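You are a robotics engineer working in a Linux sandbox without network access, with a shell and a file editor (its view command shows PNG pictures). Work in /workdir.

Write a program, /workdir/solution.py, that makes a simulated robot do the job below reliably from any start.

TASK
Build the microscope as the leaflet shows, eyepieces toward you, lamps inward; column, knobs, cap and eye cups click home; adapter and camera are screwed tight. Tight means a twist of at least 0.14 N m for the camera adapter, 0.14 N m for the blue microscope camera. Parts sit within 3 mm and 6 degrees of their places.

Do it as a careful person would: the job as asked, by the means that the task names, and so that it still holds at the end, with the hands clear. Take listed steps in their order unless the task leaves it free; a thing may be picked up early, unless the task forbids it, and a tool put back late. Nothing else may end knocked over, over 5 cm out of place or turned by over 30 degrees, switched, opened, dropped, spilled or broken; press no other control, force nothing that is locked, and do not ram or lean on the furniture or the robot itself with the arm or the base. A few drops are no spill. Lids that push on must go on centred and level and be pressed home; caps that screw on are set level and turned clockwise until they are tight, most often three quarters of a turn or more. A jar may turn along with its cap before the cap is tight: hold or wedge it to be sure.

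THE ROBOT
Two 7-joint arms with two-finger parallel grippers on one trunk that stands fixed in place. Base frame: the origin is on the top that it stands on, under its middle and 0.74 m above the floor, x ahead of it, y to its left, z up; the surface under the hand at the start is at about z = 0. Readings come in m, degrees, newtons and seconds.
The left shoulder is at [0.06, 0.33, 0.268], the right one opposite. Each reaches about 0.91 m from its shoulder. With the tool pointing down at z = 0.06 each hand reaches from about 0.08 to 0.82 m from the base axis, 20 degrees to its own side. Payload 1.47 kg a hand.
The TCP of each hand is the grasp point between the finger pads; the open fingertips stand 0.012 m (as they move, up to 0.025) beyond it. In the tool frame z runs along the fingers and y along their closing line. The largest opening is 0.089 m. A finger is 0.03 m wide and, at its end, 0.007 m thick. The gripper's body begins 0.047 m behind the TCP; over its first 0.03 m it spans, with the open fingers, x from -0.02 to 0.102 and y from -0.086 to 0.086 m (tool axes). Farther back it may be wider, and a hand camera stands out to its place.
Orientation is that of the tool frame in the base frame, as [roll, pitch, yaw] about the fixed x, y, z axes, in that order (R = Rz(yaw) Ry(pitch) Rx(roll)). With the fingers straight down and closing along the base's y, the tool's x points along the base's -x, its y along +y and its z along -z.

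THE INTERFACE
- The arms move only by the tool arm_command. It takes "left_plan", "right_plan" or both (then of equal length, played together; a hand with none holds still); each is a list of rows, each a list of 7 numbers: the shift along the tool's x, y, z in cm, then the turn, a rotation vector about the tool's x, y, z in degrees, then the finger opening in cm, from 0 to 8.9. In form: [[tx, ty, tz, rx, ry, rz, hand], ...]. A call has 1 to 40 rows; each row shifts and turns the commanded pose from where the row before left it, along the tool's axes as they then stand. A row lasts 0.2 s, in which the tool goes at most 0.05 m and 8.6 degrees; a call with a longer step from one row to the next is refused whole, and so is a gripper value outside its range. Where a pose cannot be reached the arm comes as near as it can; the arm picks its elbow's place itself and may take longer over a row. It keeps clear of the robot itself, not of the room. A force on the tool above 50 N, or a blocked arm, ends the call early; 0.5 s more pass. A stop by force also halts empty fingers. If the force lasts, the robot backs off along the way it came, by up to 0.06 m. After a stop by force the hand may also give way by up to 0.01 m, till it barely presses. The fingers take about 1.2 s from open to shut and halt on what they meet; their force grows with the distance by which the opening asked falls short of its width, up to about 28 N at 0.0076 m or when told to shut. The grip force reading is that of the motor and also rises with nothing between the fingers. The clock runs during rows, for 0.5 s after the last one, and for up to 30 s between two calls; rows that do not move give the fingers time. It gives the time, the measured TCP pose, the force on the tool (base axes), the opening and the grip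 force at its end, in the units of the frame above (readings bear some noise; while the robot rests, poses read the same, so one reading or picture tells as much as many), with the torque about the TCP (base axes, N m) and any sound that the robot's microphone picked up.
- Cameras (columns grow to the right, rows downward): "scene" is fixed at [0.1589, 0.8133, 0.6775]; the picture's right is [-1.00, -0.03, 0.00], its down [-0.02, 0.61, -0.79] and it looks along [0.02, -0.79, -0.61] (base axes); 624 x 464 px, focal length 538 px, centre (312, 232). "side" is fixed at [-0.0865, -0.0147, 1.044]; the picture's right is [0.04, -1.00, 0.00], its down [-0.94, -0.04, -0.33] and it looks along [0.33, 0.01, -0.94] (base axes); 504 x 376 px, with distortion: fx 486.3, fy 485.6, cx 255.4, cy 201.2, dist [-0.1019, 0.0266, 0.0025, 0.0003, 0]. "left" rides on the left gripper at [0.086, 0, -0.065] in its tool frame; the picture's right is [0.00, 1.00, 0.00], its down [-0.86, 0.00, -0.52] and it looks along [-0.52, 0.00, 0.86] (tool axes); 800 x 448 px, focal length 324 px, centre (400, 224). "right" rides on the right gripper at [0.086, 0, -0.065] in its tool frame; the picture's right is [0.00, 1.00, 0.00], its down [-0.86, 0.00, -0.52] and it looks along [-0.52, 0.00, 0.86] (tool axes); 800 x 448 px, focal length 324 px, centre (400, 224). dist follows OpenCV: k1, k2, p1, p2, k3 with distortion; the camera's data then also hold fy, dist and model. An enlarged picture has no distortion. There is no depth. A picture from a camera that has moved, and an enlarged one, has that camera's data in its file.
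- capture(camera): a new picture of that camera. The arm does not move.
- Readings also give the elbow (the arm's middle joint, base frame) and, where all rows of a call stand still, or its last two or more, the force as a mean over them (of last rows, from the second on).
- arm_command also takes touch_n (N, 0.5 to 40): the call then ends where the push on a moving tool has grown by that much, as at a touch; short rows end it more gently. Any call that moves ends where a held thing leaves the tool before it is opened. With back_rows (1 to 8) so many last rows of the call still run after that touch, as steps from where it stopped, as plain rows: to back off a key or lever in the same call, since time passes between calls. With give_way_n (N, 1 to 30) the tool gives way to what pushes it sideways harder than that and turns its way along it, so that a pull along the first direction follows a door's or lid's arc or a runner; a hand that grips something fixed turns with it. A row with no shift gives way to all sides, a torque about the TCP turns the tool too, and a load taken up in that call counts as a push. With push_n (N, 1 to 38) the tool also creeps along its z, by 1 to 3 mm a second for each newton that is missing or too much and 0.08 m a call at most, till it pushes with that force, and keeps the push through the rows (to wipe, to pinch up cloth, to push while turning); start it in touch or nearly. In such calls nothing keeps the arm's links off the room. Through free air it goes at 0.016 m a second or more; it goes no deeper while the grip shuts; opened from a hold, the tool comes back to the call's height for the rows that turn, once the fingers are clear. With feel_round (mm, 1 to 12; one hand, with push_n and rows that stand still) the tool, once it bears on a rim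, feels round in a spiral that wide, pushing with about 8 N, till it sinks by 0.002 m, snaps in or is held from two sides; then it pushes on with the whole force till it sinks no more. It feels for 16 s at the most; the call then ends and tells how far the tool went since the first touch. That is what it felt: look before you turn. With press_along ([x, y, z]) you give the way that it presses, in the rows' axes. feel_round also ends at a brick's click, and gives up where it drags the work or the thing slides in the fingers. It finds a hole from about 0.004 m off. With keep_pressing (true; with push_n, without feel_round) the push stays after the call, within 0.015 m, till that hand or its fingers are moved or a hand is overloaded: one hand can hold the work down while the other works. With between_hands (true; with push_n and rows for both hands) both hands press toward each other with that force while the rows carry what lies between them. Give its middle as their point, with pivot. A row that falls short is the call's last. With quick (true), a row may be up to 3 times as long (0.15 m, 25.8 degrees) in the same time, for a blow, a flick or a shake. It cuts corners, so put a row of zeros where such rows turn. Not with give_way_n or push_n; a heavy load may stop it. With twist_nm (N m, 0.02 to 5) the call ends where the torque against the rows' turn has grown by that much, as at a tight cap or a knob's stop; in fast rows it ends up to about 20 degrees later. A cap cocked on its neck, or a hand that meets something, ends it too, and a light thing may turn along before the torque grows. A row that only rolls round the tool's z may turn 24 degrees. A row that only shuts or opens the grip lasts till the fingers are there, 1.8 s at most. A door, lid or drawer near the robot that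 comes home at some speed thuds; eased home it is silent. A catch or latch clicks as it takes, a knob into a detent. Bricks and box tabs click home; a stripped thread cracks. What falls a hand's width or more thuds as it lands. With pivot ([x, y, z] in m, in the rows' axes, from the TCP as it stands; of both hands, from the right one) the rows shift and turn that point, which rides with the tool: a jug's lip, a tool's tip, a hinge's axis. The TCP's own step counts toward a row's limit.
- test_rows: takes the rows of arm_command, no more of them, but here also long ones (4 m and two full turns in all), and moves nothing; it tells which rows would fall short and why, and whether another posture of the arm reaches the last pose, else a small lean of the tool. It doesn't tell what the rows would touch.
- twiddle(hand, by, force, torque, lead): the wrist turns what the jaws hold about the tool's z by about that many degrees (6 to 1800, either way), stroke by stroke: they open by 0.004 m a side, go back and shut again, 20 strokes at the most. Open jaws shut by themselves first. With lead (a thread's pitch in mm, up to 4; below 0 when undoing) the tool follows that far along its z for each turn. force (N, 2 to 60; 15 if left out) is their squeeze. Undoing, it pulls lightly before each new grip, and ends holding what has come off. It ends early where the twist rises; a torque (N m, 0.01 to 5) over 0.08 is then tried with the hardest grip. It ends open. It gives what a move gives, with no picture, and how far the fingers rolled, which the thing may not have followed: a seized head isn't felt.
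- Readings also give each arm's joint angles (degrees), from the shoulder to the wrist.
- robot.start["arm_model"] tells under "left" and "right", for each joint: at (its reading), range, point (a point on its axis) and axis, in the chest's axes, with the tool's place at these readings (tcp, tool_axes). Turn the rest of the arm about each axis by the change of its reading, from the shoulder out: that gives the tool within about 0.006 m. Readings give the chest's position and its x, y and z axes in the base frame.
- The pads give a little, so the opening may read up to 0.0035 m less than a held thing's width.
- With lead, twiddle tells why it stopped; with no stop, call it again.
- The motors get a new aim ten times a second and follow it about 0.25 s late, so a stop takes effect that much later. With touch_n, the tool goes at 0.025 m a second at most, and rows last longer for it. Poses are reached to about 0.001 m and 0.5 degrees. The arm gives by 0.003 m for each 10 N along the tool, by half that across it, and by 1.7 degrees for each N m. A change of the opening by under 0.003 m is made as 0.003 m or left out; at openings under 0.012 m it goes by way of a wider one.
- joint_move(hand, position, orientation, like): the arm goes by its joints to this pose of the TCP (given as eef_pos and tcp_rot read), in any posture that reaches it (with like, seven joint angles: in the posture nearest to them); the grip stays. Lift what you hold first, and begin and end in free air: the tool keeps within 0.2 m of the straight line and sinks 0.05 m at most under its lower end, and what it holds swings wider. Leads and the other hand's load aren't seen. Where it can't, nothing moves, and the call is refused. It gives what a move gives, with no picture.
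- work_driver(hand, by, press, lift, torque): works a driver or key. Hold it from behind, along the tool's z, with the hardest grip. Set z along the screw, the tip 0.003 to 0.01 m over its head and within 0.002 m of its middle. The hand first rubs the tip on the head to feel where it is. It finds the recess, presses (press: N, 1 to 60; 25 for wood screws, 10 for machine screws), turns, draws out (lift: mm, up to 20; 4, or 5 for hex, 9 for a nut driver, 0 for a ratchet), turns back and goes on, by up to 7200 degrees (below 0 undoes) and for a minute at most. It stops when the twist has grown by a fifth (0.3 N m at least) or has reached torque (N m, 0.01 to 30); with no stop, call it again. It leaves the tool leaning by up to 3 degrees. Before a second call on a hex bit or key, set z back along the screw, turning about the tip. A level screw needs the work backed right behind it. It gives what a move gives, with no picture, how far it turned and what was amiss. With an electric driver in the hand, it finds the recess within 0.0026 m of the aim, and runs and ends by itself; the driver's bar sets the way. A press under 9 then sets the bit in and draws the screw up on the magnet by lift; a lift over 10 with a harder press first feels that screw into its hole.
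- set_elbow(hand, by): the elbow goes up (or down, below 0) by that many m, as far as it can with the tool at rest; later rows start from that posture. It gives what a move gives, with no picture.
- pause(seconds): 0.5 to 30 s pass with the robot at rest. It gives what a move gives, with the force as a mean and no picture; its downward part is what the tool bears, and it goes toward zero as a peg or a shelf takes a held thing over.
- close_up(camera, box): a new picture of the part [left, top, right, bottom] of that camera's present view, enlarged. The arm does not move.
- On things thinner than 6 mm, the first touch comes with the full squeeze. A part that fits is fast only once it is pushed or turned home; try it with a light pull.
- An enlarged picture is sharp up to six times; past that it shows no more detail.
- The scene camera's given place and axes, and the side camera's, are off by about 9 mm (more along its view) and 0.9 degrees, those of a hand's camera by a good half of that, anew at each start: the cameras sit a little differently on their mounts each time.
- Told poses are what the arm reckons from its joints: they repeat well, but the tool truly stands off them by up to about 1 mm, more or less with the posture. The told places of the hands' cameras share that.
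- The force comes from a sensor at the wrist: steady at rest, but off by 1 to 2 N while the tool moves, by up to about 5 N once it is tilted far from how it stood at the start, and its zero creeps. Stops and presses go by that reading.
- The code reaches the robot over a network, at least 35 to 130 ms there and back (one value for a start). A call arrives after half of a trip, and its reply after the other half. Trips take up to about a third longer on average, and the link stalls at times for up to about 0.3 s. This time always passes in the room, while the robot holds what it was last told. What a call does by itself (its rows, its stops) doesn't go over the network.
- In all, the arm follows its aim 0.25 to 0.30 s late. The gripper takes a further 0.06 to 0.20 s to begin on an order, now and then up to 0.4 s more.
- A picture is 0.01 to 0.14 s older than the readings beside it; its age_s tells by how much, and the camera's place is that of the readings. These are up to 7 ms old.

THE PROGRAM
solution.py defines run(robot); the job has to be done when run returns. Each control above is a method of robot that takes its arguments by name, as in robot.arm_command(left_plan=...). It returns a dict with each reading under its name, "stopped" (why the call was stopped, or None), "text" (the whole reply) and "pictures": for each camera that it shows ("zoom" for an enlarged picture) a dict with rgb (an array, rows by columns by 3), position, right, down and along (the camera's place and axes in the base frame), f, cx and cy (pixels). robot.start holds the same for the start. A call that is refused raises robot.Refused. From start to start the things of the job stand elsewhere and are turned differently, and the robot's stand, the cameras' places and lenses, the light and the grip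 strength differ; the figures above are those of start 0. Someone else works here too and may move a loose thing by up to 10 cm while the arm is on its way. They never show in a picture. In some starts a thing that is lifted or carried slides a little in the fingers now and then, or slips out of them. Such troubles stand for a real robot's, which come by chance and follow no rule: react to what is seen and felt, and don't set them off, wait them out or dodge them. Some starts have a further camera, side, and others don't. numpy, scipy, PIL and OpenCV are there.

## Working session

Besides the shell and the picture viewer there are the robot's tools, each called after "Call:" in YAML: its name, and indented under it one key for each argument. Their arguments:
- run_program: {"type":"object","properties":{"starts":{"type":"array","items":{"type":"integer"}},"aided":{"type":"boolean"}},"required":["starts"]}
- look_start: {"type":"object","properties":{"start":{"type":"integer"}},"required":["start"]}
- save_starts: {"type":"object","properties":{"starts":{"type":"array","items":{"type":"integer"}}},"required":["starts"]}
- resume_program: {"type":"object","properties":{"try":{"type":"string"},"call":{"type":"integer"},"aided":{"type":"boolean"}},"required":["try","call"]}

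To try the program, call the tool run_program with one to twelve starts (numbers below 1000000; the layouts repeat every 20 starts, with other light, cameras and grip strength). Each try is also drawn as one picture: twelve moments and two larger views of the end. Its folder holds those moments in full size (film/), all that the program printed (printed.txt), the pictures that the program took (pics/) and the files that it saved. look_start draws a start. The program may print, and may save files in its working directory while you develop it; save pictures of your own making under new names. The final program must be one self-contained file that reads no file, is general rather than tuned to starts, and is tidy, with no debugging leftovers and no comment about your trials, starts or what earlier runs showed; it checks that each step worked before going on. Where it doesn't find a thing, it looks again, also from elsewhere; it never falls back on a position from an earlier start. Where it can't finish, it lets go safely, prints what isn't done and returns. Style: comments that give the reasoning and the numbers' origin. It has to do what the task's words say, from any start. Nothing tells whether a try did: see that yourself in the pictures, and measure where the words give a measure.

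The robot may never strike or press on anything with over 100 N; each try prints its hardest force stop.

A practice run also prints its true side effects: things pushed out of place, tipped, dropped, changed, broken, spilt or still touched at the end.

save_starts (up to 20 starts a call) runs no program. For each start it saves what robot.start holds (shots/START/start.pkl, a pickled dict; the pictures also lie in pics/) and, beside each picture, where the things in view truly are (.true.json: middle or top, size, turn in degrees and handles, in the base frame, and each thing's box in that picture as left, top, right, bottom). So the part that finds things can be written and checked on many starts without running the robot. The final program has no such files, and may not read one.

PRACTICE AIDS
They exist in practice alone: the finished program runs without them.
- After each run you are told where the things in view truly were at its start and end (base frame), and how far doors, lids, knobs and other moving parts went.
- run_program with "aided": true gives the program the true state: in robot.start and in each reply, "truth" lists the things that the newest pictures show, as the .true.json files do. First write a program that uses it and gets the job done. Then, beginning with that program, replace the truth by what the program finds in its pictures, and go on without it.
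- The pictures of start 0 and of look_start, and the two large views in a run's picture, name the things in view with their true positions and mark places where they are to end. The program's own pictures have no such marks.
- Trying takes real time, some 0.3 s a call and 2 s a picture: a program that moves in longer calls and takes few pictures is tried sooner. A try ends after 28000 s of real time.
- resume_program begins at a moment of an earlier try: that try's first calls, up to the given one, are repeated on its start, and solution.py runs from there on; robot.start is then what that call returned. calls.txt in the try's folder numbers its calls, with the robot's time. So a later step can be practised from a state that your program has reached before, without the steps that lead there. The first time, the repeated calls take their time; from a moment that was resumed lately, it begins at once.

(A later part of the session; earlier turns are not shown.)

```bash
cd /workdir; cat src/p1*.py src/p2*.py src/p5*.py
```

```text
import contextlib
import functools
import itertools
import re

import cv2
import numpy as np
from scipy.spatial.transform import Rotation

# ----------------------------------------------------------------------------------------
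# Frames. Lengths are in mm and angles in degrees throughout; a pose is a 4 x 4 matrix.
# ----------------------------------------------------------------------------------------

UP = np.array([0.0, 0.0, 1.0])


def shift(x=0.0, y=0.0, z=0.0):
    pose = np.eye(4)
    pose[:3, 3] = x, y, z
    return pose


def turn(x=0.0, y=0.0, z=0.0):
    """The turn by this rotation vector."""
    pose = np.eye(4)
    pose[:3, :3] = cv2.Rodrigues(np.radians([x, y, z]))[0]
    return pose


def twist(six):
    """A shift followed by a turn, from their six numbers."""
    pose = turn(*six[3:])
    pose[:3, 3] = six[:3]
    return pose


def untwist(pose):
    return np.r_[pose[:3, 3], Rotation.from_matrix(pose[:3, :3]).as_rotvec(degrees=True)]


def inv(pose):
    return np.linalg.inv(pose)


def apply(pose, points):
    return np.asarray(points, float) @ pose[:3, :3].T + pose[:3, 3]


def norm(vectors):
    return np.sqrt(np.einsum("...i,...i", vectors, vectors))


def heading(pose):
    return np.degrees(np.arctan2(pose[1, 0], pose[0, 0]))


def lean(pose):
    """How far the pose's z stands from the vertical."""
    return np.degrees(np.arccos(np.clip(pose[2, 2], -1, 1)))


def wrap(angle, period=360.0):
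    return (angle + period / 2) % period - period / 2


def facing_down(yaw=0.0):
    """The tool with its fingers straight down and its camera on the side that yaw points to."""
    return turn(z=yaw) @ turn(x=180)


def points_round(middle, reach):
    return np.asarray(middle, float) + reach * np.array([*np.eye(3), *-np.eye(3)])


class Failure(Exception):
    """A step didn't work. The message says what was seen or felt."""


class NoRoom(Failure):
    """No grasp has room at both ends of a move."""


class DeadEnd(Failure):
    """A failure that no further try would mend."""


# ----------------------------------------------------------------------------------------
# Shapes. One description of each thing serves to find it in pictures, to tell what it
# hides, and to keep the hand clear of it.
# ----------------------------------------------------------------------------------------

DARK, PALE, BLUE, GOLD, SHINY = range(5)   # a shiny thing has no colour of its own


def line(start, end, spacing):
    """Points along a line, short of its corners, each with the line's direction."""
    start, way = np.array(start, float), np.subtract(end, start)
    count = int(norm(way) / spacing) + 2
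    share = 0.06 + 0.88 * (np.arange(count) + 0.5) / count
    return np.hstack([start + share[:, None] * way, np.tile(way / norm(way), (count, 1))])


def circle(radius, z, spacing):
    angle = np.linspace(0, 2 * np.pi, int(2 * np.pi * radius / spacing) + 6, endpoint=False)
    cos, sin, zero = np.cos(angle), np.sin(angle), np.zeros(len(angle))
    return np.c_[radius * cos, radius * sin, zero + z, -sin, cos, zero]


class Shape:
    """A piece of a thing, placed at `at` in the thing's frame. Without a tone it's only an
    obstacle; with `edges` off it has edges too round or too buried to measure by."""
    solid, chamfer = True, 0.0

    def __init__(self, tone=None, at=np.eye(4), edges=True):
        self.tone, self.at, self.back = tone, at, inv(at)
        self.edges = edges and tone is not None


class Box(Shape):
    def __init__(self, x, y, z, *tone, corner=0.0, soft=0.0, **options):
        """Each size is (from, to), or one number for a width about zero. Its upright edges may be
        rounded by `corner`, and those round its top and bottom by `soft`."""
        super().__init__(*tone, **options)
        self.low, self.high = np.array([(-s / 2, s / 2) if np.isscalar(s) else s for s in (x, y, z)], float).T
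        self.middle, self.soft = (self.low + self.high) / 2, soft
        # Its core is a prism with some facets to a corner. The box lies `soft` outside of that.
        facets = 3 if corner > soft else 0
        half = (self.high - self.low) / 2 - (corner, corner, soft)
        plan = np.array([half[:2] * signs + (corner - soft) * np.array([np.cos(angle), np.sin(angle)])
                         for quarter, signs in enumerate(((1, 1), (-1, 1), (-1, -1), (1, -1)))
                         for angle in np.pi / 2 * (quarter + np.linspace(0, 1, facets + 1))])
        bottom, top = (self.middle + np.c_[plan, np.full(len(plan), z)] for z in (-half[2], half[2]))
        walls = np.cross(top - np.roll(top, 1, axis=0), (0, 0, 1))
        self.normals = np.vstack([walls / norm(walls)[:, None], (0, 0, -1), (0, 0, 1)])
        self.offsets = (self.normals * np.vstack([top, bottom[0], top[0]])).sum(1)
        self.lines = [edge for i in range(len(plan)) for edge in (   # ends, the two faces, and whether it's sharp
            (bottom[i - 1], bottom[i], i, -2, not soft), (top[i - 1], top[i], i, -1, not soft),
            (bottom[i], top[i], i, (i + 1) % len(plan), not corner))]

    def outline(self, eye, spacing):
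        """Its sharp edges, and of the rounded ones those along which the view grazes it."""
        facing = self.normals @ eye > self.offsets
        lines = []
        for start, end, one, other, sharp in self.lines:
            if sharp or facing[one] != facing[other]:
                across = np.cross(end - start, eye - start)
                outward = self.soft * np.sign(across @ (start - self.middle)) * across / (norm(across) + 1e-9)
                lines.append(line(start + outward, end + outward, spacing))
        return np.vstack(lines or [np.zeros((0, 6))])

    def skin(self, spacing):
        ticks = [np.linspace(a, b, int((b - a) / spacing) + 2) for a, b in zip(self.low, self.high)]
        grid = np.stack(np.meshgrid(*ticks), -1).reshape(-1, 3)
        return grid[((grid == self.low) | (grid == self.high)).any(1)]

    def crosses(self, eye, rays, inset):
        rates = rays @ self.normals.T
        shares = (self.offsets + 0.6 * self.soft - inset - self.normals @ eye) / np.where(rates == 0, 1e-9, rates)
        return np.where(rates < 0, shares, 0).max(1) < np.where(rates < 0, 1, shares).min(1)

    def distance(self, points):
        beyond = np.maximum(self.low - points, points - self.high)
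        return norm(np.maximum(beyond, 0)) + np.minimum(beyond.max(1), 0)


class Round(Shape):
    def __init__(self, radius, z, *tone, bore=0.0, **options):
        """A cylinder about z, or a cone where radius is a pair. A bore is a hole in its top."""
        super().__init__(*tone, **options)
        self.radii, self.z = np.broadcast_to(np.array(radius, float), 2), np.array(z, float)
        self.bore, self.middle = bore, np.array([0, 0, np.mean(z)])

    def radius(self, z):
        return self.radii[0] + (self.radii[1] - self.radii[0]) * (z - self.z[0]) / (self.z[1] - self.z[0])

    def outline(self, eye, spacing):
        lines = [circle(r, z, spacing) for r, z in zip(self.radii, self.z)]
        graze = self.radius(eye[2]) / max(norm(eye[:2]), 1e-9)
        if abs(graze) < 1:   # the two lines along which the view grazes the wall
            for angle in np.arctan2(eye[1], eye[0]) + np.array([1, -1]) * np.arccos(graze):
                ends = np.c_[self.radii * np.cos(angle), self.radii * np.sin(angle), self.z]
                lines.append(line(*ends, spacing))
        return np.vstack(lines)

    def skin(self, spacing):
        rings = [(self.radius(z), z) for z in np.linspace(*self.z, int(np.ptp(self.z) / spacing) + 2)]
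        rings += [(r, z) for edge, z in zip(self.radii, self.z)
                  for r in np.arange(self.bore + spacing / 2, edge, spacing)]
        return np.vstack([circle(r, z, spacing)[:, :3] for r, z in rings])

    def crosses(self, eye, rays, inset):
        rays = np.where(np.abs(rays) < 1e-9, 1e-9, rays)
        a, b = (self.z[0] + inset - eye[2]) / rays[:, 2], (self.z[1] - inset - eye[2]) / rays[:, 2]
        enter, leave = np.clip(np.minimum(a, b), 0, 1), np.clip(np.maximum(a, b), 0, 1)
        nearest = np.clip(-(rays[:, :2] @ eye[:2]) / (rays[:, :2] ** 2).sum(1), enter, leave)
        points = eye + np.stack([enter, nearest, leave])[..., None] * rays
        return (enter < leave) & (norm(points[..., :2]) < self.radius(points[..., 2]) - inset).any(0)

    def distance(self, points):
        z = points[:, 2]
        beyond = np.c_[norm(points[:, :2]) - self.radius(np.clip(z, *self.z)),
                       np.maximum(self.z[0] - z, z - self.z[1])]
        return norm(np.maximum(beyond, 0)) + np.minimum(beyond.max(1), 0)


class Rim(Shape):
    """An edge on a face, such as a hole's mouth: round (a radius) or square (two widths).
    Of a chamfered mouth it's the lower edge that stands out."""
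    solid = False

    def __init__(self, size, z, chamfer=0.0, at=np.eye(4)):
        super().__init__(SHINY, at)
        self.size, self.z, self.chamfer = size, z, chamfer

    def outline(self, eye, spacing):
        if np.isscalar(self.size):
            return circle(self.size, self.z, spacing)
        corners = np.c_[np.array([(1, 1), (-1, 1), (-1, -1), (1, -1)]) * self.size / 2, np.full(4, self.z)]
        return np.vstack([line(corners[i - 1], corners[i], spacing) for i in range(4)])


class Stroke(Shape):
    """A single straight edge."""
    solid = False

    def __init__(self, start, end):
        super().__init__(SHINY)
        self.ends = start, end

    def outline(self, eye, spacing):
        return line(*self.ends, spacing)


class Model:
    """Shapes that belong together. All points are given in the model's own frame."""

    def __init__(self, *shapes):
        self.shapes = shapes
        self.solids = [shape for shape in shapes if shape.solid]
        if self.solids:
            skin = self.skin(8)
            self.middle = (skin.min(0) + skin.max(0)) / 2
            self.radius = norm(skin - self.middle).max()

    def skin(self, spacing):
        """Points all over it, and one inside each of its shapes."""
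        return np.vstack([apply(shape.at, [*shape.skin(spacing), shape.middle]) for shape in self.solids])

    def hides(self, eye, points, inset=0.25):
        """Which points it hides. The inset keeps its own edges in view; below zero it widens."""
        hidden = np.zeros(len(points), bool)
        for shape in self.solids:
            hidden |= shape.crosses(apply(shape.back, eye), (points - eye) @ shape.at[:3, :3], inset)
        return hidden

    def outline(self, eye, spacing):
        """The edges seen from eye: points, and their directions."""
        edges = []
        for shape in self.shapes:
            if shape.edges:
                points, ways = np.hsplit(shape.outline(apply(shape.back, eye), spacing), 2)
                edges.append([apply(shape.at, points), apply(shape.at, points - (0, 0, shape.chamfer)),
                              ways @ shape.at[:3, :3].T])
        on_face, points, ways = map(np.vstack, zip(*edges))
        seen = ~self.hides(eye, on_face)
        return points[seen], ways[seen]

    def distance(self, points):
        return np.min([shape.distance(apply(shape.back, points)) for shape in self.solids], axis=0)


def clearance(points, bodies, least=20.0):
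    """The least distance from these points to any of these (model, pose) pairs, up to `least`."""
    points = np.asarray(points)
    squares = np.einsum("ij,ij->i", points, points)
    for model, pose in bodies:
        middle = apply(pose, model.middle)
        near = points[squares - points @ (2 * middle) + middle @ middle < max(0, model.radius + least) ** 2]
        if len(near):
            least = min(least, model.distance((near - pose[:3, 3]) @ pose[:3, :3]).min())
    return least


# ----------------------------------------------------------------------------------------
# The gripper, in the tool frame. Sizes are from the robot's data and from close-ups.
# ----------------------------------------------------------------------------------------

WIDE_OPEN = 88.9
PAD = 15.5   # half a finger's width
# The hand's camera as it is told: right along the tool's y, looking 31 degrees off its z.
MOUNT = shift(86.2, 0, -65) @ turn(y=-31.16) @ turn(z=90)


def tool_behind(picture):
    """The tool's pose, from where a hand camera's picture is told to have been taken."""
    camera = shift(*(1000 * np.array(picture["position"])))
    camera[:3, :3] = Rotation.from_matrix(np.c_[picture["right"], picture["down"], picture["along"]]).as_matrix()
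    return camera @ inv(MOUNT)


def fingertip(opening):
    """How far the tips stand beyond the TCP. Each finger swings on a link 55 mm long, which
    stands 35.5 mm outward and 42 mm forward when the hand is wide open."""
    return 10.4 + np.sqrt(55 ** 2 - (35.465 - (WIDE_OPEN - opening) / 2) ** 2) - 42.04


def fingers(opening):
    tip, pad = fingertip(opening), opening / 2
    return Model(*[Box(2 * PAD, (pad, pad + thick), (tip - back, tip - front), at=turn(z=side))
                   for side in (0, 180) for thick, front, back in ((7, 0, 17), (14, 17, 50))])


def palm(opening):
    """All of the hand that lies behind its fingers."""
    links = [Box(36, (max(opening / 2 - 5, 0), opening / 2 + 41), (-95, fingertip(opening) - 50), at=turn(z=side))
             for side in (0, 180)]
    return Model(*links,
                 Box(40, 110, (-77, -47)), Box(76, 110, (-200, -77)), Box((-56, -20), 44, (-125, -79)),
                 Box((66, 104), 44, (-95, -54)), Box((38, 80), 16, (-130, -80)))   # camera and its rod


# ----------------------------------------------------------------------------------------
# Pictures. A thing is measured by laying its model's edges on those in the picture.
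# ----------------------------------------------------------------------------------------


class View:
    """What a hand's camera has before it, with the tool at some pose."""

    def __init__(self, hand, tool):
        self.hand, self.width, self.tool = hand, hand.width, tool
        self.in_front = [(fingers(self.width), tool)]
        if hand.part:
            self.in_front.append((hand.part.kind.model, tool @ hand.hold))
        self.focal, self.centre, self.size = hand.focal, hand.half, 2 * hand.half

    @property
    def camera(self):
        return self.tool @ self.hand.mount

    def pixels(self, points):
        """Where points given in the camera's frame appear."""
        return points[..., :2] / np.maximum(points[..., 2:], 1) * self.focal + self.centre

    def outline(self, model, pose, others=(), spacing=1.5):
        """The edge points of the model that should show, with their directions. The pose
        is in the camera's frame; others are (model, pose) pairs that may hide them."""
        points, ways = model.outline(inv(pose)[:3, 3], spacing)
        pixels = self.pixels(apply(pose, points))
        seen = ((pixels > 4) & (pixels < self.size - 5)).all(-1)
        in_front = [body for body in self.in_front if model.solids and body[0] is not model]
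        for other, place in [*others, *in_front]:
            back = inv(place) @ self.camera
            seen[seen] = ~other.hides(back[:3, 3], apply(back @ pose, points[seen]), -0.7)
        return points[seen], ways[seen]


class Shot(View):
    """A picture from a hand's camera, and how the hand stood when it was taken."""

    def __init__(self, picture, hand):
        super().__init__(hand, tool_behind(picture))
        self.focal = picture["f"]
        self.centre = np.array([picture["cx"], picture["cy"]]) - 0.5
        # In logarithms an edge is as strong in shadow as in light; the 20 quiets the grain in black.
        self.image = cv2.GaussianBlur(np.log(picture["rgb"].astype(np.float32) + 20), (0, 0), 0.8)
        self.size = np.array(self.image.shape[1::-1])
        self.white = None

    def brightest(self):
        """The table fills much of any wide picture, and so tells what white is in this light."""
        light = self.image.mean(2)
        low, high = np.percentile(light, (75, 95))
        return self.image[(light >= low) & (light <= high)].mean(0)

    def tones(self):
        """For each tone, the pixels that have it. The trays are blue and have no tone."""
        red, green, blue = cv2.split(self.image - self.white)
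        neutral = np.abs(blue - red) < 0.3
        return {DARK: neutral & (green < -0.7), PALE: neutral & (green > -0.8), SHINY: neutral,
                BLUE: blue - green > 0.36, GOLD: red - blue > 0.3}

    def clear(self):
        """The pixels that neither the fingers nor what they hold cover."""
        mask = np.ones(self.size[::-1], np.uint8)
        for model, pose in self.in_front:
            for shape in model.solids:
                pixels = self.pixels(apply(inv(self.camera) @ pose @ shape.at, shape.skin(8)))
                cv2.fillConvexPoly(mask, cv2.convexHull(np.round(pixels).astype(np.int32)), 0)
        return mask

    def normals(self, pose, points, ways):
        along = self.pixels(apply(pose, points + 0.1 * ways)) - self.pixels(apply(pose, points))
        return along[:, ::-1] * (-1, 1) / (norm(along)[:, None] + 1e-12)

    def edges_near(self, pixels, normals, reach):
        """Looks across each expected edge, up to reach pixels each way. Gives how far off the
        likeliest edge lies, and its strength, which is zero where there is none."""
        reach = max(2, int(reach))
        offsets = np.arange(-reach - 2, reach + 3)
        profile = 0
        for slide in (-3, -1.5, 0, 1.5, 3):   # a mean along the edge, against the grain
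            spots = (pixels + slide * normals[:, ::-1] * (1, -1))[:, None] + offsets[:, None] * normals[:, None]
            profile += cv2.remap(self.image, spots.astype(np.float32), None, cv2.INTER_LINEAR,
                                 borderMode=cv2.BORDER_REPLICATE) / 5
        slope = norm(profile[:, 2:] - profile[:, :-2])
        before, here, after, offsets = slope[:, :-2], slope[:, 1:-1], slope[:, 2:], offsets[2:-2]
        peaks = (here >= before) & (here >= after) & (here > 0.07)   # grain stays under 0.07
        merit = peaks * np.minimum(here, 0.5) * np.exp(-(offsets / reach) ** 2)
        best = np.arange(len(pixels)), merit.argmax(1)
        fine = 0.5 * (before - after)[best] / np.minimum((before - 2 * here + after)[best], -1e-6)
        return offsets[best[1]] + np.clip(fine, -0.5, 0.5), peaks[best] * np.minimum(here[best] / 0.4, 1)


def fit(views, spread, reaches):
    """Finds the numbers that lay models' edges on those of pictures.

    Each view is (shot, model, place, others); place(numbers) is the model's pose in the
    camera's frame. The numbers are expected within spread of zero, and the edges within each
    of the reaches (mm) in turn. Gives the numbers and the share of the edges that were met."""
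    spread = np.array(spread, float)
    numbers, met = np.zeros(len(spread)), []
    for reach in reaches:
        matches, met = [], []
        for shot, model, place, others in views:
            pose = place(numbers)
            points, ways = shot.outline(model, pose, others)
            if len(points) > 5:
                seen = apply(pose, points)
                scale = shot.focal / np.median(seen[:, 2])   # pixels to a mm
                pixels, normals = shot.pixels(seen), shot.normals(pose, points, ways)
                offsets, strength = shot.edges_near(pixels, normals, reach * scale)
                matches.append((shot, place, points, pixels + offsets[:, None] * normals, normals / scale, strength))
                met.append((strength > 0) & (np.abs(offsets) < max(0.4 * scale, 1)))
        if not matches:
            return numbers, 0.0

        def misses(trial):
            return np.concatenate([((shot.pixels(apply(place(trial), points)) - found) * normals).sum(1)
                                   for shot, place, points, found, normals, _ in matches])

        # Points on one edge err alike, so a view counts as some 20 readings, each good to 0.15 mm.
        trust = np.concatenate([match[-1] * min(1, 20 / (match[-1].sum() + 1)) for match in matches]) / 0.15 ** 2
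        miss = misses(numbers)
        rates = np.array([misses(numbers + 0.01 * unit) - miss for unit in np.eye(len(spread))]).T / 0.01
        step = np.zeros(len(spread))
        for _ in range(12):
            weighted = rates.T * trust / (1 + ((miss + rates @ step) / (reach / 4)) ** 2)
            step = -np.linalg.solve(weighted @ rates + np.diag(spread ** -2), weighted @ miss + numbers / spread ** 2)
        numbers = numbers + step
    return numbers, np.concatenate(met).mean()


def refine(model, pose, shots, frame, spread, others=(), reaches=(3, 2, 1, 0.5, 0.5)):
    """A thing's pose by these shots, and the share of its edges that were met. The spread is
    six numbers: how far it may be shifted along the frame's axes, and turned about them."""
    def moved(numbers):
        return frame @ twist(numbers) @ inv(frame) @ pose

    views = [(shot, model, lambda numbers, back=inv(shot.camera): back @ moved(numbers), others) for shot in shots]
    numbers, met = fit(views, spread, reaches)
    return moved(numbers), met
```

```bash
cd /workdir; cat dev/w.py; cat dev/lg.sh; cat dev/ev.py; python3 dev/ev.py 034_start7
```

```text
# ---- dev wrapper ----
import pickle, time, base64, traceback
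np.set_printoptions(suppress=True,linewidth=250,precision=1)
class D: quiet=False; n=0; step='survey'; job=None; meta={}; f=None
def log(*a):
    if D.f is None: D.f=open('log.txt','w')
    print(D.n,*a,file=D.f,flush=True)
KINDS={k.name:k for k in KIT}
_call=Link.call
def call(self,c,**a):
    try: r=_call(self,c,**a)
    except Failure as e: D.n+=1; log('REFUSED',str(e)[:200]); raise
    D.n+=1
    if c in('capture','close_up'): return r
    ex=[x.replace('hand out of reach, approached as far as the arm can','OOR')[:130] for x in r['text'].split('\n') if x and not x.startswith(('clock','left_','right_','chest','left joints allow','right joints allow','head pan'))]
    ex=['TOUCH' if 'force on the tool changed' in x else x for x in ex]
    ex=[x.replace('hardest press','HP')[:40] if x.startswith('hardest press') else x for x in ex if not x.startswith('stops so far')]
    if c=='joint_move' and (r['stopped'] or np.abs(wrap(np.array(r[a['hand']+'_joint angles'])-a['like'])).max()>4): ex.append('LIKE %s'%np.round(a['like']))
    for h in D.job.hands if [x for x in ex if x[:2]!='HP'] or not D.quiet else ():
        if a.get('hand')==h.name or h.name+'_plan' in a:
            o={k:v for k,v in a.items() if not k.endswith('_plan') and k not in('hand','position','orientation','like','press_along')}
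            log('  ',h.name[0],'swing' if c=='joint_move' else len(a.get(h.name+'_plan',[])),o or '','t%.0f'%r['clock'],'p',h.pose[:3,3],'y%.0f'%heading(h.pose),'F',h.force,'M',r[h.name+'_moment'],'w%.1f'%h.width,'q' if c=='joint_move' or 'push_n' in a else '',h.joints.round().astype(int) if c=='joint_move' or 'push_n' in a else '',ex or '')
    return r
Link.call=call
_look=Hand.look
def look(self,points=None):
    s=_look(self,points); s.n=D.n; J=D.job
    D.meta[D.n]=dict(step=D.step,hand=self.name,width=self.width,mount=self.mount,held=self.part and (self.part.kind.name,self.hold),things=[(t.kind.name,t.pose) for t in J.things if t.pose is not None],fits=[])
    return s
Hand.look=look
_measure=Bench.measure; _refine=refine
def refine(*a,**k):
    r=_refine(*a,**k); D.mets.append(r[1]); return r
D.mets=[]
def measure(self,thing,shots,frame,spread,*a,**k):
    p=thing.pose; D.mets=[]; ok=_measure(self,thing,shots,frame,spread,*a,**k)
    log('SEE',thing.kind.name,[s.n for s in shots],ok,'met',np.round(D.mets,2).tolist(),'moved',untwist(inv(frame)@thing.pose@inv(p)@frame),'at',untwist(thing.pose))
    for s in shots: D.meta.get(s.n,{'fits':[]})['fits'].append((thing.kind.name,thing.pose))
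    return ok
Bench.measure=measure
_ch=Job.check_hold
def check_hold(self,hand,shot=None):
    shot=shot or hand.look(apply(hand.pose@hand.hold,hand.part.kind.model.skin(10)))
    p=hand.hold; D.mets=[]; r=_ch(self,hand,shot); log('HOLD',shot.n,np.round(D.mets,2).tolist(),'moved',untwist(hand.hold@inv(p))); D.meta[shot.n]['fits'].append((hand.part.kind.name,shot.tool@hand.hold)); return r
Job.check_hold=check_hold
_si=Job.slide_in
def slide_in(self,hand,home,*a):
    log('   in  off',(inv(home)@hand.pose@hand.hold)[:3,3])
    try: return _si(self,hand,home,*a)
    finally: log('   out off',(inv(home)@hand.pose@hand.hold)[:3,3])
Job.slide_in=slide_in
_cr=Hand.creep
def creep(self,goal,way,*a):
    e0=self.pose[:3,3]-goal[:3,3]; D.quiet=True; _cr(self,goal,way,*a); D.quiet=False; e=self.pose[:3,3]-goal[:3,3]; log('CREEP',e0-e0@way*way,'->',e-e@way*way,'%.1f'%(e@way),'p',self.pose[:3,3],'F',self.force)
Hand.creep=creep
_mf=Job.misfit
def misfit(self,seat,shots):
    r=_mf(self,seat,shots); log('FIT',r,untwist(inv(self.home(seat))@self.built[seat.name].pose),'head %.1f %.1f'%self.astray() if 'head' in self.built else ''); return r
Job.misfit=misfit
_print=print
def print(*a,**k):
    if 'file' not in k: log('PRINT',*a)
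    _print(*a,**k)
_choose=Job.choose
def choose(self,*a):
    t=time.process_time(); r=_choose(self,*a); log('CHOSE',r[1].name,'lean','%.0f/%.0f'%(180-lean(r[0].pose@r[2].tool),180-lean(r[3]@r[2].tool)),'w',r[2].width,'yaw %.0f'%heading(r[0].pose@r[2].tool),'to','%.0f'%heading(r[3]@r[2].tool),'%.1fs'%(time.process_time()-t)); return r
Job.choose=choose
_ma=Overview.matches
def matches(self,*a):
    self.last=list(_ma(self,*a)); return self.last
Overview.matches=matches
_lh=Job.look_at_head
def look_at_head(self):
    _lh(self); log('HEAD %.1f %.1f'%self.astray())
Job.look_at_head=look_at_head
_find=Overview.find
def find(self,kind,*a,**k):
    r=_find(self,kind,*a,**k); log('FIND',kind.name,[untwist(p) for p in r],[(round(float(m[0]),2),round(float(m[1]),2),round(lean(m[2]))) for m in sorted(self.last,key=lambda m:-m[0]*min(m[1],.8))[:4]]); return r
Overview.find=find
_mm=fine_mount
def fine_mount(*a):
    r=_mm(*a); log('MOUNT',untwist(inv(MOUNT)@r[0]).round(2).tolist(),round(r[1],2)); return r
def save(J,tag):
    ix=lambda t:None if t is None else [x is t for x in J.things].index(True)
    hs={id(k.holder):k.name for k in KIT if k.holder}
    S=dict(n=D.n,static=D.static,things=[(t.pose,ix(t.parent)) for t in J.things],holders=[(hs[id(m)],p) for m,p in J.fixtures if id(m) in hs],
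           hands=[(h.mount,h.opening,h.offsets[-9:],ix(h.part),h.hold) for h in J.hands],built={k:ix(v) for k,v in J.built.items()},busy=J.hands.index(J.busy),sounds=J.link.sounds,clock=J.link.readings['clock'],
           more=[(h.white,h.steadying,h.way_out) for h in J.hands],idle=[h.idle for h in J.hands],laid=[t.laid for t in J.things])
    pickle.dump(S,open(f'state_{tag}.pkl','wb')); pickle.dump(D.meta,open('meta.pkl','wb'))
def restore(robot,S):
    for k,v in S['static'].items():
        if k=='pictures' or k not in robot.start: robot.start[k]=v
    D.static=S['static']; J=D.job=Job(robot); D.n=S['n']; T=lambda i:None if i is None else J.things[i]
    for t,(p,i) in zip(J.things,S['things']): t.pose,t.parent=p,T(i)
    J.fixtures=[b for b in J.fixtures if b is not UNSEEN]+[(LEAFLET,shift(460))]+[(KINDS[n].holder,p) for n,p in S['holders']]
    for h,(m,o,off,i,hold) in zip(J.hands,S['hands']): h.mount,h.opening,h.offsets,h.part,h.hold=m,o,off,T(i),hold
    for k,i in S['built'].items(): J.things[i].seat=SEATS.get(k)
    J.built={k:T(i) for k,i in S['built'].items()}; J.busy=J.hands[S['busy']]; J.link.sounds=S['sounds']
    for h,m in zip(J.hands,S.get('more',[(np.log(np.array([190.,190,180])),False,[])]*2)): h.white,h.steadying,h.way_out=m
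    for h,m in zip(J.hands,S.get('idle',[None,None])): h.idle=m
    for t,p in zip(J.things,S.get('laid',[t.pose for t in J.things])): t.laid=p
    J.square_up()
    log('resumed at clock',S['clock'],robot.start['clock']); return J
def begin(robot):
    if RESUME: return restore(robot,pickle.loads(base64.b64decode(RESUME)))
    D.static={k:v for k,v in robot.start.items() if k not in('pictures','text','truth')}; D.static['pictures']={h:{k:robot.start['pictures'][h][k] for k in('f','cx','cy')} for h in('left','right')}
    J=D.job=Job(robot); J.survey(); return J
def run(robot):
    t0=time.time()
    try:
        J=begin(robot)
        if ORBIT: save(J,0); return orbit(J)
        for i,seat in enumerate(STEPS[:UNTIL]):
            if seat.name in J.built: continue
            D.step=seat.name; save(J,i); log('=====',i,seat.name,'real %.0f'%(time.time()-t0)); J.do(seat)
        save(J,'end'); J.clear_hands(); print('done',J.link.sounds,J.doubts)
    except Exception as e:
        log(traceback.format_exc()); print('FAILED',D.step,repr(e)[:200])
    finally:
        pickle.dump(D.meta,open('meta.pkl','wb'))
def orbit(J):
    for h,c,kinds in((J.hands[0],(300,310),(ARM,COLUMN,SPACER,CAP,CLIP,PLATE)),(J.hands[1],(300,-170),(HEAD,OBJECTIVE,CAMERA,ADAPTER,LAMP,EYEPIECE,CUP,KNOB))):
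        J.park(J.other(h))
        for yaw in(90,30,-30,-90,-150,150):
            eye=np.r_[c+np.array([np.cos(np.radians(yaw)),np.sin(np.radians(yaw))])*(150,190),250]
            for dz in(0,40,80):
                T=shift(*eye)@shift(z=dz)@facing_down(yaw)@shift(-86,0,65); p=h.chain.posture([T])
                if p and p[0]<8 and clearance(apply(T,J.bulk(h)),J.bodies(),25)>=25: break
            else: continue
            try: J.travel(h,T)
            except Failure as e: log(e); continue
            for k in kinds:
                for t in [t for t in J.things if t.kind is k][:2 if k is KNOB else 1]:
                    D.step=k.name; P=apply(t.pose,k.model.skin(10)); q=apply(inv(h.pose@h.mount),P.mean(0))
                    if (np.abs(q[:2]/q[2]*h.focal)<h.half).all(): s=h.look(P); D.meta[s.n]['fits'].append((k.name,t.pose))
#!/bin/bash
# lg.sh run [from-step-regex] [to-step-regex] : compact log
sed -n "/===== ${2:-0} /,/===== ${3:-999} /p" /workdir/runs/$1/log.txt | grep -v "File \|Traceback\|^    [a-z^~]" | sed "s/\[ */[/g; s/  */ /g; s/ \]/]/g; s/'//g" | cut -c1-${W:-230}
"""ev.py run... : the notable events of runs"""
import sys,re,glob
import numpy as np
for run in sys.argv[1:]:
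  for d in sorted(glob.glob(f'/workdir/runs/{run}*')):
    print('##',d[14:]); out=[]; step=''; last=None; n_in=None
    for l in open(d+'/log.txt'):
        l=re.sub(r'\[ +','[',re.sub(' +',' ',l.strip())).replace("'",'').replace(' ]',']'); n=l.split(' ')[0]; e=None
        if '=====' in l: step=l.split(' ')[2]; continue
        if ' PRINT ' in l: e=l.split(' PRINT ')[1]
        elif ' in off ' in l: n_in=int(n),l.split('off ')[1]
        elif ' out off ' in l and int(n)-n_in[0]>1: e=f'search {int(n)-n_in[0]} calls {n_in[1]}->{l.split("off ")[1]}'
        elif ' HOLD ' in l:
            v=np.array(re.findall(r'moved \[(.*)\]',l)[0].split(),float); m=eval(re.findall(r'HOLD \d+ (\[.*?\])',l)[0])
            if np.abs(v).max()>1.2 or max(m)<.7: e=f'hold {m[0]}/{max(m)} {v}'
        elif 'REFUSED' in l: e='refused'
        elif re.search(r'heard: [^\]]*(pop|thud|crack)|stopped|OOR|leant',l) and 'torque grew' not in l or 'pop' in l: e=l.split(' ')[1]+' '+re.findall(r'\[([^\[]*)\]?$',l)[0][:90]
        if e and e!=last: out.append(f'{step}@{n}: {e}')
        last=e or last
    print('\n'.join(out))
## 034_start7
11@384: r heard: thud]
13@542: r heard: pop]
13@593: l heard: snap, stopped in row 15 (left hand): the force on the tool passed its limit at 50 N
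14@655: r heard: pop]
16@737: refused
16@739: l left OOR: row 1 (row 1: the arm would meet the other arm; short by 0.006 m and 0.0 degrees
16@739: The right eyepiece: the left hand fell 177 mm short.
16@741: refused
16@752: l left OOR: row 1 (row 1: the arm would meet the other arm; short by 0.013 m and 0.0 degrees
16@752: The right eyepiece: the left hand fell 67 mm short.
17@844: l heard: pop, snap, TOUCH]
18@903: search 9 calls [0.4 -0.1 9.3]->[1.7 0.1 2.6]
18@938: done [snap, snap, snap, snap, thud, pop, snap, pop, snap, pop, snap, snap, snap] []
```

```bash
cd /workdir; W=200 bash dev/lg.sh 034_start7 13 14 | cut -c1-210 | head -130
```

```text
501 ===== 13 camera adapter real 455
501 CHOSE right lean 0/1 w 30 yaw -180 to -150 1.8s
502 r 1 t965 p [248.2 89.7 364.5] y180 F [0.4 0.2 -0.1] M [-0.05, 0.04, 0.0] w43.7 
503 r swing t967 p [312.9 -74.4 143.4] y-180 F [0.3 0.6 0.4] M [-0.11, 0.01, 0.01] w43.7 q [45 -14 0 147 0 48 -135] 
504 r 4 t968 p [314.7 -73.9 103.1] y-180 F [0.7 0.1 0.] M [-0.03, 0.07, 0.0] w43.7 
505 SEE camera adapter [505] True met [0.89] moved [0.7 0.3 -0.1 -0. 0. 0.] at [314.7 -73.7 3.9 -0. 0. 0.1]
506 r 18 {touch_n: 6} t973 p [314.8 -73.1 32.4] y-180 F [0.5 0.2 0.3] M [-0.05, 0.03, 0.0] w43.7 
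507 SEE camera adapter [507] True met [0.93] moved [0.3 0.1 0.7 0. -0. -0.] at [315. -73.6 4.6 0. 0. 0.1]
507 SEE camera adapter [505, 507] True met [0.91] moved [-0.9 -0.1 0.6 0. 0. 0.] at [314.1 -73.7 5.2 0. 0. 0.1]
508 r 4 t974 p [313.8 -73.7 33.8] y-180 F [0.9 0.2 0.3] M [-0.06, 0.1, -0.01] w43.7 
509 r 1 t976 p [313.8 -73.6 34.6] y-180 F [0.3 0.3 -0.2] M [-0.09, 0.04, -0.01] w29.5 
510 r 4 {touch_n: 25} t977 p [313.7 -73.7 42.3] y-180 F [0.4 -0.1 -0.4] M [-0.01, 0.03, 0.0] w29.5 
511 r 4 t979 p [313.9 -74.1 82.2] y-180 F [0.2 0.3 -0.2] M [-0.07, 0.01, -0.01] w29.5 
512 r swing t981 p [295.4 7.4 332.7] y-165 F [0.6 0.2 -0.4] M [-0.06, 0.06, -0.01] w29.5 q [54 -13 1 113 1 80 -141] 
513 r swing t982 p [277.8 89.6 332.9] y-150 F [0.5 0.5 -0.4] M [-0.11, 0.04, 0.0] w29.5 q [57 -1 6 101 -1 80 -147] [LIKE [63. -1. 0. 101. -0. 80. -147.]]
514 l 3 t983 p [372.5 108.4 173.7] y90 F [-10.6 1.1 5.2] M [0.14, -0.24, 1.14] w19.9 
515 l 3 t984 p [372.6 108.3 173.8] y90 F [-12.9 3.5 9.] M [0.17, -0.2, 1.12] w19.9 
516 l 3 t986 p [372.7 108.4 173.7] y90 F [-14.7 1.6 12.1] M [0.15, -0.18, 1.19] w19.9 
517 l 3 t987 p [372.7 108.4 173.7] y90 F [-14.5 1.6 11.9] M [0.14, -0.16, 1.15] w19.9 
518 l 3 t988 p [372.6 108.2 173.8] y90 F [-17.1 1.5 15.4] M [0.1, -0.15, 1.14] w19.9 
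519 l 3 t989 p [372.6 108.2 173.8] y90 F [-17.1 1.7 15.4] M [0.11, -0.15, 1.12] w19.9 
520 l 3 t990 p [372.5 108.2 173.8] y90 F [-14.4 1.7 11.7] M [0.06, -0.16, 1.07] w19.9 
521 l 3 t992 p [372.5 108.2 173.8] y90 F [-14.4 1.6 11.6] M [0.06, -0.16, 1.07] w19.9 
522 SEE microscope head [522] True met [0.92] moved [0. 0.1 -0.2 -0. 0. -0.3] at [260.1 89.6 123.2 0. -0.9 -0.2]
523 r 3 t993 p [278.7 89.6 328.] y-150 F [0.4 0.4 -0.3] M [-0.09, 0.03, 0.0] w29.5 
524 r 17 {touch_n: 6} t997 p [278.8 88.4 260.5] y-150 F [0.3 -0.3 -0.7] M [0.02, 0.02, 0.0] w29.5 
525 SEE microscope head [522, 525] True met [0.91] moved [-0.1 -0. 0.4 -0. 0. -0.] at [260. 89.6 123.6 0. -0.9 -0.3]
525 HOLD 525 [0.95] moved [-0.4 0. -0. 0. -0.2 0.]
526 r 5 {touch_n: 5} t999 p [280.2 89.4 254.1] y-150 F [0.1 0.2 -0.3] M [-0.07, -0.01, 0.0] w29.5 
531 CREEP [0.7 0.3 0.] -> [-0. -0.3 -0.] -1.0 p [279.6 88.8 244.3] F [0.5 -0.1 -0.3]
532 r 1 t1007 p [279.6 88.7 244.3] y-150 F [0.3 0.2 0.2] M [-0.05, 0.02, -0.01] w33.6 
533 r 6 t1008 p [279.7 88.6 240.9] y-150 F [0.5 0.5 0.2] M [-0.1, 0.05, 0.0] w33.6 
534 r 1 t1010 p [279.6 88.7 241.] y-150 F [0.3 0.6 0.5] M [-0.02, 0.05, -0.01] w29.5 
535 r 40 {push_n: 2, give_way_n: 1.5, twist_nm: 0.08} t1022 p [280. 88.6 240.6] y50 F [1. 0.4 1.1] M [-0.05, 0.0, 0.02] w29.5 q [54 0 9 115 -1 65 14] 
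536 r 30 {push_n: 2, give_way_n: 1.5, twist_nm: 0.08} t1028 p [280. 88. 240.4] y-70 F [0.6 -1. 2.2] M [-0.07, 0.04, 0.01] w29.3 q [52 0 10 114 -1 66 134] 
537 r 14 {touch_n: 2} t1030 p [279.9 87.9 240.4] y-71 F [0.3 -0.3 0.] M [0.01, -0.04, 0.02] w29.3 [TOUCH]
538 r 1 t1032 p [279.9 87.9 240.4] y-71 F [0.2 0.1 0.] M [-0.04, 0.0, -0.01] w46.8 
539 r 12 t1034 p [279.9 88.1 239.9] y-160 F [0.2 0.4 0.] M [-0.09, 0.0, -0.01] w46.8 
540 r 3 t1036 p [279.7 88.2 240.9] y-161 F [0. 0.3 -0.3] M [-0.07, -0.03, -0.01] w46.8 
541 r 1 t1037 p [279.6 88.6 240.8] y-161 F [0. 0.5 0.4] M [0.07, 0.04, -0.02] w29.3 
542 r 40 {push_n: 2, give_way_n: 1.5, twist_nm: 0.08} t1049 p [278.8 87.9 239.9] y39 F [-0.4 -0.3 2.7] M [-0.04, 0.06, 0.01] w29.3 q [46 1 16 114 -1 66 23] [heard: pop]
543 r 27 {push_n: 2, give_way_n: 1.5, twist_nm: 0.08} t1055 p [278.3 87.8 239.6] y-69 F [-0.6 -0.7 2.2] M [0.02, -0.03, 0.02] w29.3 q [45 0 18 116 -1 64 132] 
544 r 1 t1056 p [279.3 87.9 238.7] y-69 F [0.1 0.3 -0.1] M [-0.07, -0.01, -0.01] w46.3 
545 r 12 t1059 p [279. 88.2 239.] y-159 F [0.2 0.2 -0.1] M [-0.07, 0.01, -0.01] w46.3 
546 r 3 t1060 p [278.1 86.8 238.8] y-159 F [0.4 0.6 0.] M [-0.12, 0.03, -0.01] w46.3 
547 r 1 t1062 p [278. 87.3 239.1] y-159 F [0.3 -0.3 0.3] M [-0.1, 0.02, -0.03] w29.3 
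548 r 40 {push_n: 2, give_way_n: 1.5, twist_nm: 0.08} t1075 p [278.1 87.7 238.4] y41 F [-0.6 -0.1 2.2] M [-0.06, -0.05, 0.02] w29.3 q [41 0 22 116 -2 64 23] 
549 r 28 {push_n: 2, give_way_n: 1.5, twist_nm: 0.08} t1082 p [278. 87.2 238.] y-71 F [0.1 0.4 2.1] M [-0.15, 0.02, 0.01] w29.3 q [40 0 23 115 -2 65 135] 
550 r 1 t1083 p [278. 87.2 237.9] y-71 F [0.1 0.5 0.] M [-0.11, 0.0, -0.01] w46.8 
551 r 12 t1086 p [277.9 87.2 237.6] y-161 F [-0.2 -0.2 0.1] M [0.0, -0.05, -0.01] w46.8 
552 r 3 t1087 p [278.2 87.3 238.6] y-161 F [0.1 0.5 0.1] M [-0.1, 0.0, -0.01] w46.8 
553 r 1 t1089 p [278.2 87.3 238.6] y-161 F [0.2 -0.1 0.3] M [-0.05, 0.01, -0.01] w29.5 
554 r 40 {push_n: 2, give_way_n: 1.5, twist_nm: 0.08} t1104 p [278.1 87.4 238.] y39 F [0.7 0.2 0.6] M [-0.03, 0.02, 0.02] w29.5 q [38 0 25 116 -1 64 24] 
555 r 27 {push_n: 2, give_way_n: 1.5, twist_nm: 0.08} t1109 p [278.8 86.6 238.] y-55 F [-0.3 0.2 0.] M [0.01, -0.08, -0.02] w29.5 q [37 -1 26 116 -1 64 118] [stopped in row 25 (right hand): the torque
556 r 3 t1110 p [278.6 87.5 237.7] y-55 F [0.1 -1.3 0.1] M [-0.09, -0.13, -0.01] w29.5 
557 r 3 t1112 p [279. 89.4 238.1] y-54 F [0.6 -2.2 0.3] M [-0.16, -0.03, 0.04] w29.5 
558 r 3 t1113 p [278.9 89.6 238.1] y-54 F [0.8 -2.4 0.5] M [-0.18, -0.06, 0.05] w29.5 
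559 r 3 t1114 p [278.9 91. 238.2] y-54 F [-0.1 -3.4 1.2] M [-0.25, -0.03, 0.07] w29.5 
560 r 3 t1115 p [278.7 90.9 238.4] y-54 F [0.8 -2.5 -0.2] M [-0.23, -0.02, 0.05] w29.5 
561 r 3 t1116 p [279.2 91.7 238.3] y-54 F [0.2 -4. 1.2] M [-0.29, 0.07, 0.08] w29.5 
562 r 3 t1118 p [278.7 92.1 238.7] y-55 F [1. -3.2 -0.3] M [-0.33, 0.01, 0.07] w29.5 
563 r 3 t1119 p [278.6 92.8 238.8] y-55 F [-0.1 -4.6 1.4] M [-0.31, 0.04, 0.09] w29.5 
564 r 2 t1120 p [278.6 92.8 238.8] y-56 F [-1. -4.3 1.7] M [-0.35, 0.1, 0.13] w29.5 
565 r 2 t1121 p [278.9 92.7 238.8] y-58 F [-0.6 -4.3 1.6] M [-0.28, 0.01, 0.16] w29.5 
566 r 2 t1122 p [278.4 92.6 238.9] y-60 F [-0.6 -4.2 1.5] M [-0.39, 0.15, 0.15] w29.5 
567 r 2 t1123 p [278.7 92.6 238.9] y-62 F [-1.2 -4.2 1.1] M [-0.38, 0.06, 0.16] w29.5 
568 r 2 t1124 p [278.5 92.7 239.] y-64 F [-1. -4.4 1.9] M [-0.39, 0.11, 0.17] w29.5 
569 r 2 t1125 p [278.6 92.5 239.1] y-66 F [-1.4 -4.6 1.7] M [-0.35, 0.04, 0.18] w29.5 
570 r 2 t1126 p [278.4 92.9 239.4] y-68 F [-1.1 -4.5 1.9] M [-0.36, 0.11, 0.19] w29.5 
571 r 2 t1127 p [278.2 92.6 239.4] y-70 F [-1.1 -4.6 1.7] M [-0.38, 0.11, 0.18] w29.5 
572 r 2 t1128 p [278.4 92.6 239.6] y-72 F [-1. -5. 1.9] M [-0.28, 0.09, 0.19] w29.5 
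573 r 2 t1129 p [278.1 93.1 239.6] y-74 F [-0.9 -5. 3.2] M [-0.39, 0.16, 0.22] w29.5 
574 r 9 t1131 p [278.8 87.5 238.3] y-74 F [-1.4 -1. 1.8] M [0.0, 0.08, 0.09] w29.5 
575 r 1 t1132 p [278.9 87.5 237.2] y-74 F [-0.3 0.2 0.2] M [-0.07, -0.06, 0.0] w41.5 
576 r 5 t1134 p [278.1 86.3 307.6] y-74 F [0.1 0.5 0.1] M [-0.1, 0.0, 0.0] w41.5 
577 SEE microscope head [577] True met [0.13, 0.16, 0.12, 0.15, 0.14, 0.1, 0.49, 0.13, 0.46, 0.15, 0.15] moved [-0.9 -2.6 0.2 0.2 0. -13.6] at [259.9 92.1 123. 0.1 -0.9 -13.9]
577 SEE camera adapter [577] True met [0.94] moved [0.5 -1.7 -0.5 -0. -0.5 -0.] at [279.3 86.8 206.6 0.1 -1.4 -0.3]
577 FIT None [-0.5 -0.2 -0.7 0.1 -0.5 13.6] head -13.7 2.3
577 CHOSE left lean 0/0 w 0 yaw 0 to 0 1.7s
578 l 3 t1138 p [371.8 108.4 173.5] y88 F [-9.3 1.2 1.3] M [0.13, -0.54, 1.05] w19.9 
579 l 3 t1139 p [371.5 108.5 173.4] y87 F [-8.8 1.1 1.1] M [0.1, -0.6, 1.07] w19.9 
580 l 3 t1140 p [371.3 108.5 173.4] y87 F [-8.6 1. 1.1] M [0.13, -0.62, 1.12] w19.9 
581 l 3 t1142 p [371.3 108.5 173.4] y87 F [-8.7 1. 1.1] M [0.13, -0.62, 1.09] w19.9 
582 l 3 t1143 p [370.6 108.4 173.9] y87 F [-7.9 1.1 1.2] M [0.14, -0.69, 1.14] w19.9 
583 l 1 t1144 p [370.3 108.5 173.7] y89 F [-6.7 0.8 0.7] M [0.05, -0.26, 1.0] w39.6 
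584 l 4 t1145 p [373.8 161.1 187.] y89 F [-6.9 0.7 1.2] M [0.12, -0.29, 1.03] w39.6 
585 r swing t1149 p [429.1 -360.2 400.6] y-0 F [-0.2 0.6 -0.1] M [-0.13, -0.05, 0.0] w41.5 q [-4 -19 0 108 0 91 -4] 
586 l 1 t1151 p [373.8 161. 186.9] y89 F [-7.2 0.7 1.1] M [0.1, -0.3, 1.08] w0.0 
587 l 5 t1153 p [373.7 161.5 267.1] y89 F [-6.8 1.2 1.1] M [0.07, -0.28, 1.01] w0.0 
588 l swing t1155 p [372.8 90.6 300.8] y0 F [-0.8 0.3 0.] M [-0.05, -0.13, -0.01] w0.0 q [36 -16 2 122 0 74 37] 
589 SEE column cap [589] True met [0.55, 0.41, 0.8, 0.29, 0.29] moved [-6. -0. 1.7 -0.1 -0.2 0.2] at [366.8 89.6 196.4 0. -0.3 0.2]
590 l 14 {touch_n: 6} t1158 p [367.1 89.6 243.1] y0 F [-0.6 0.2 -0.1] M [-0.04, -0.09, 0.02] w0.0 
591 l 17 {touch_n: 3} t1162 p [367.6 89. 233.5] y0 F [-1.1 -0.1 1.] M [0.01, -0.11, -0.02] w0.0 [TOUCH]
592 l 21 {touch_n: 22} t1165 p [368.2 88.8 233.] y0 F [-0.7 -0.1 2.3] M [-0.02, -0.11, -0.01] w0.0 [TOUCH]
593 l 26 {touch_n: 29} t1169 p [369.2 88.9 232.1] y1 F [-2. 0.7 2.] M [0.03, -0.08, 0.01] w0.0 [heard: snap, stopped in row 15 (left hand): the force on the tool passed its limit at 50 N (the readings
594 l 5 t1171 p [373.3 89.5 300.5] y0 F [-0.8 -0.1 -0.2] M [0.01, -0.14, -0.01] w0.0 
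594 ===== 14 camera real 964
```

```bash
cd /workdir; grep -ln "twiddle" dev/*.py src*/* 2>/dev/null; grep -n "give_way\|push_n" dev/x*.py | cut -c1-220; ls runs/034_start7; cat runs/034_start7/printed.txt | tail -30; cat dev/x8.py; cat dev/b.py
```

```text
dev/x0.py:30:        h.rest(3,push_n=8,feel_round=3,press_along=(S[:3,:3].T@-axis).tolist()); log(h,n+' felt',S)
dev/x0.py:59:            r=spin(45,push_n=push,twist_nm=.2); log(h,n+' turned %d %d'%(stroke,i),S)
dev/x5.py:7:            st=hand.send([(0,0,0,0,0,8)]*4,push_n=2,twist_nm=0.06)
calls.txt
film
film.png
log.txt
meta.pkl
pics
printed.txt
solution.py
state_11.pkl
state_12.pkl
state_13.pkl
state_14.pkl
state_15.pkl
state_16.pkl
state_17.pkl
state_18.pkl
state_end.pkl
The right eyepiece: the left hand fell 177 mm short.
The right eyepiece: the left hand fell 67 mm short.
done ['snap', 'snap', 'snap', 'snap', 'thud', 'pop', 'snap', 'pop', 'snap', 'pop', 'snap', 'snap', 'snap'] []

_b=begin
def begin(robot):
    J=_b(robot); J.things[3].lose(J.hands[1].pose); J.hands[1].opening=0; J.hands[1].way_out=[]; D.n=383; return J
"""build the dev solution: b.py [orbit] [until=N] [resume=runs/xxx/state_3.pkl]"""
import sys,glob,base64,pickle,py_compile,os
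o=dict(a.split('=') if '=' in a else (a,1) for a in sys.argv[1:])
s=''.join(open(f).read() for f in sorted(glob.glob('/workdir/src/p*.py')))
r=base64.b64encode(open(o['resume'],'rb').read()).decode() if 'resume' in o else None
if r: S=pickle.load(open(o['resume'],'rb')); print('resume call',S['n'],'clock',S['clock']); print([l for l in open(os.path.dirname(o['resume'])+'/calls.txt') if l.startswith('%d '%S['n'])])
s+=open('/workdir/dev/w.py').read()+f"\nRESUME={r!r}\nORBIT={'orbit' in o}\nUNTIL={o.get('until',99)}\n"
if 'extra' in o: s+=open(o['extra']).read()
open('/workdir/solution.py','w').write(s); py_compile.compile('/workdir/solution.py',doraise=True); os.system('date')
```

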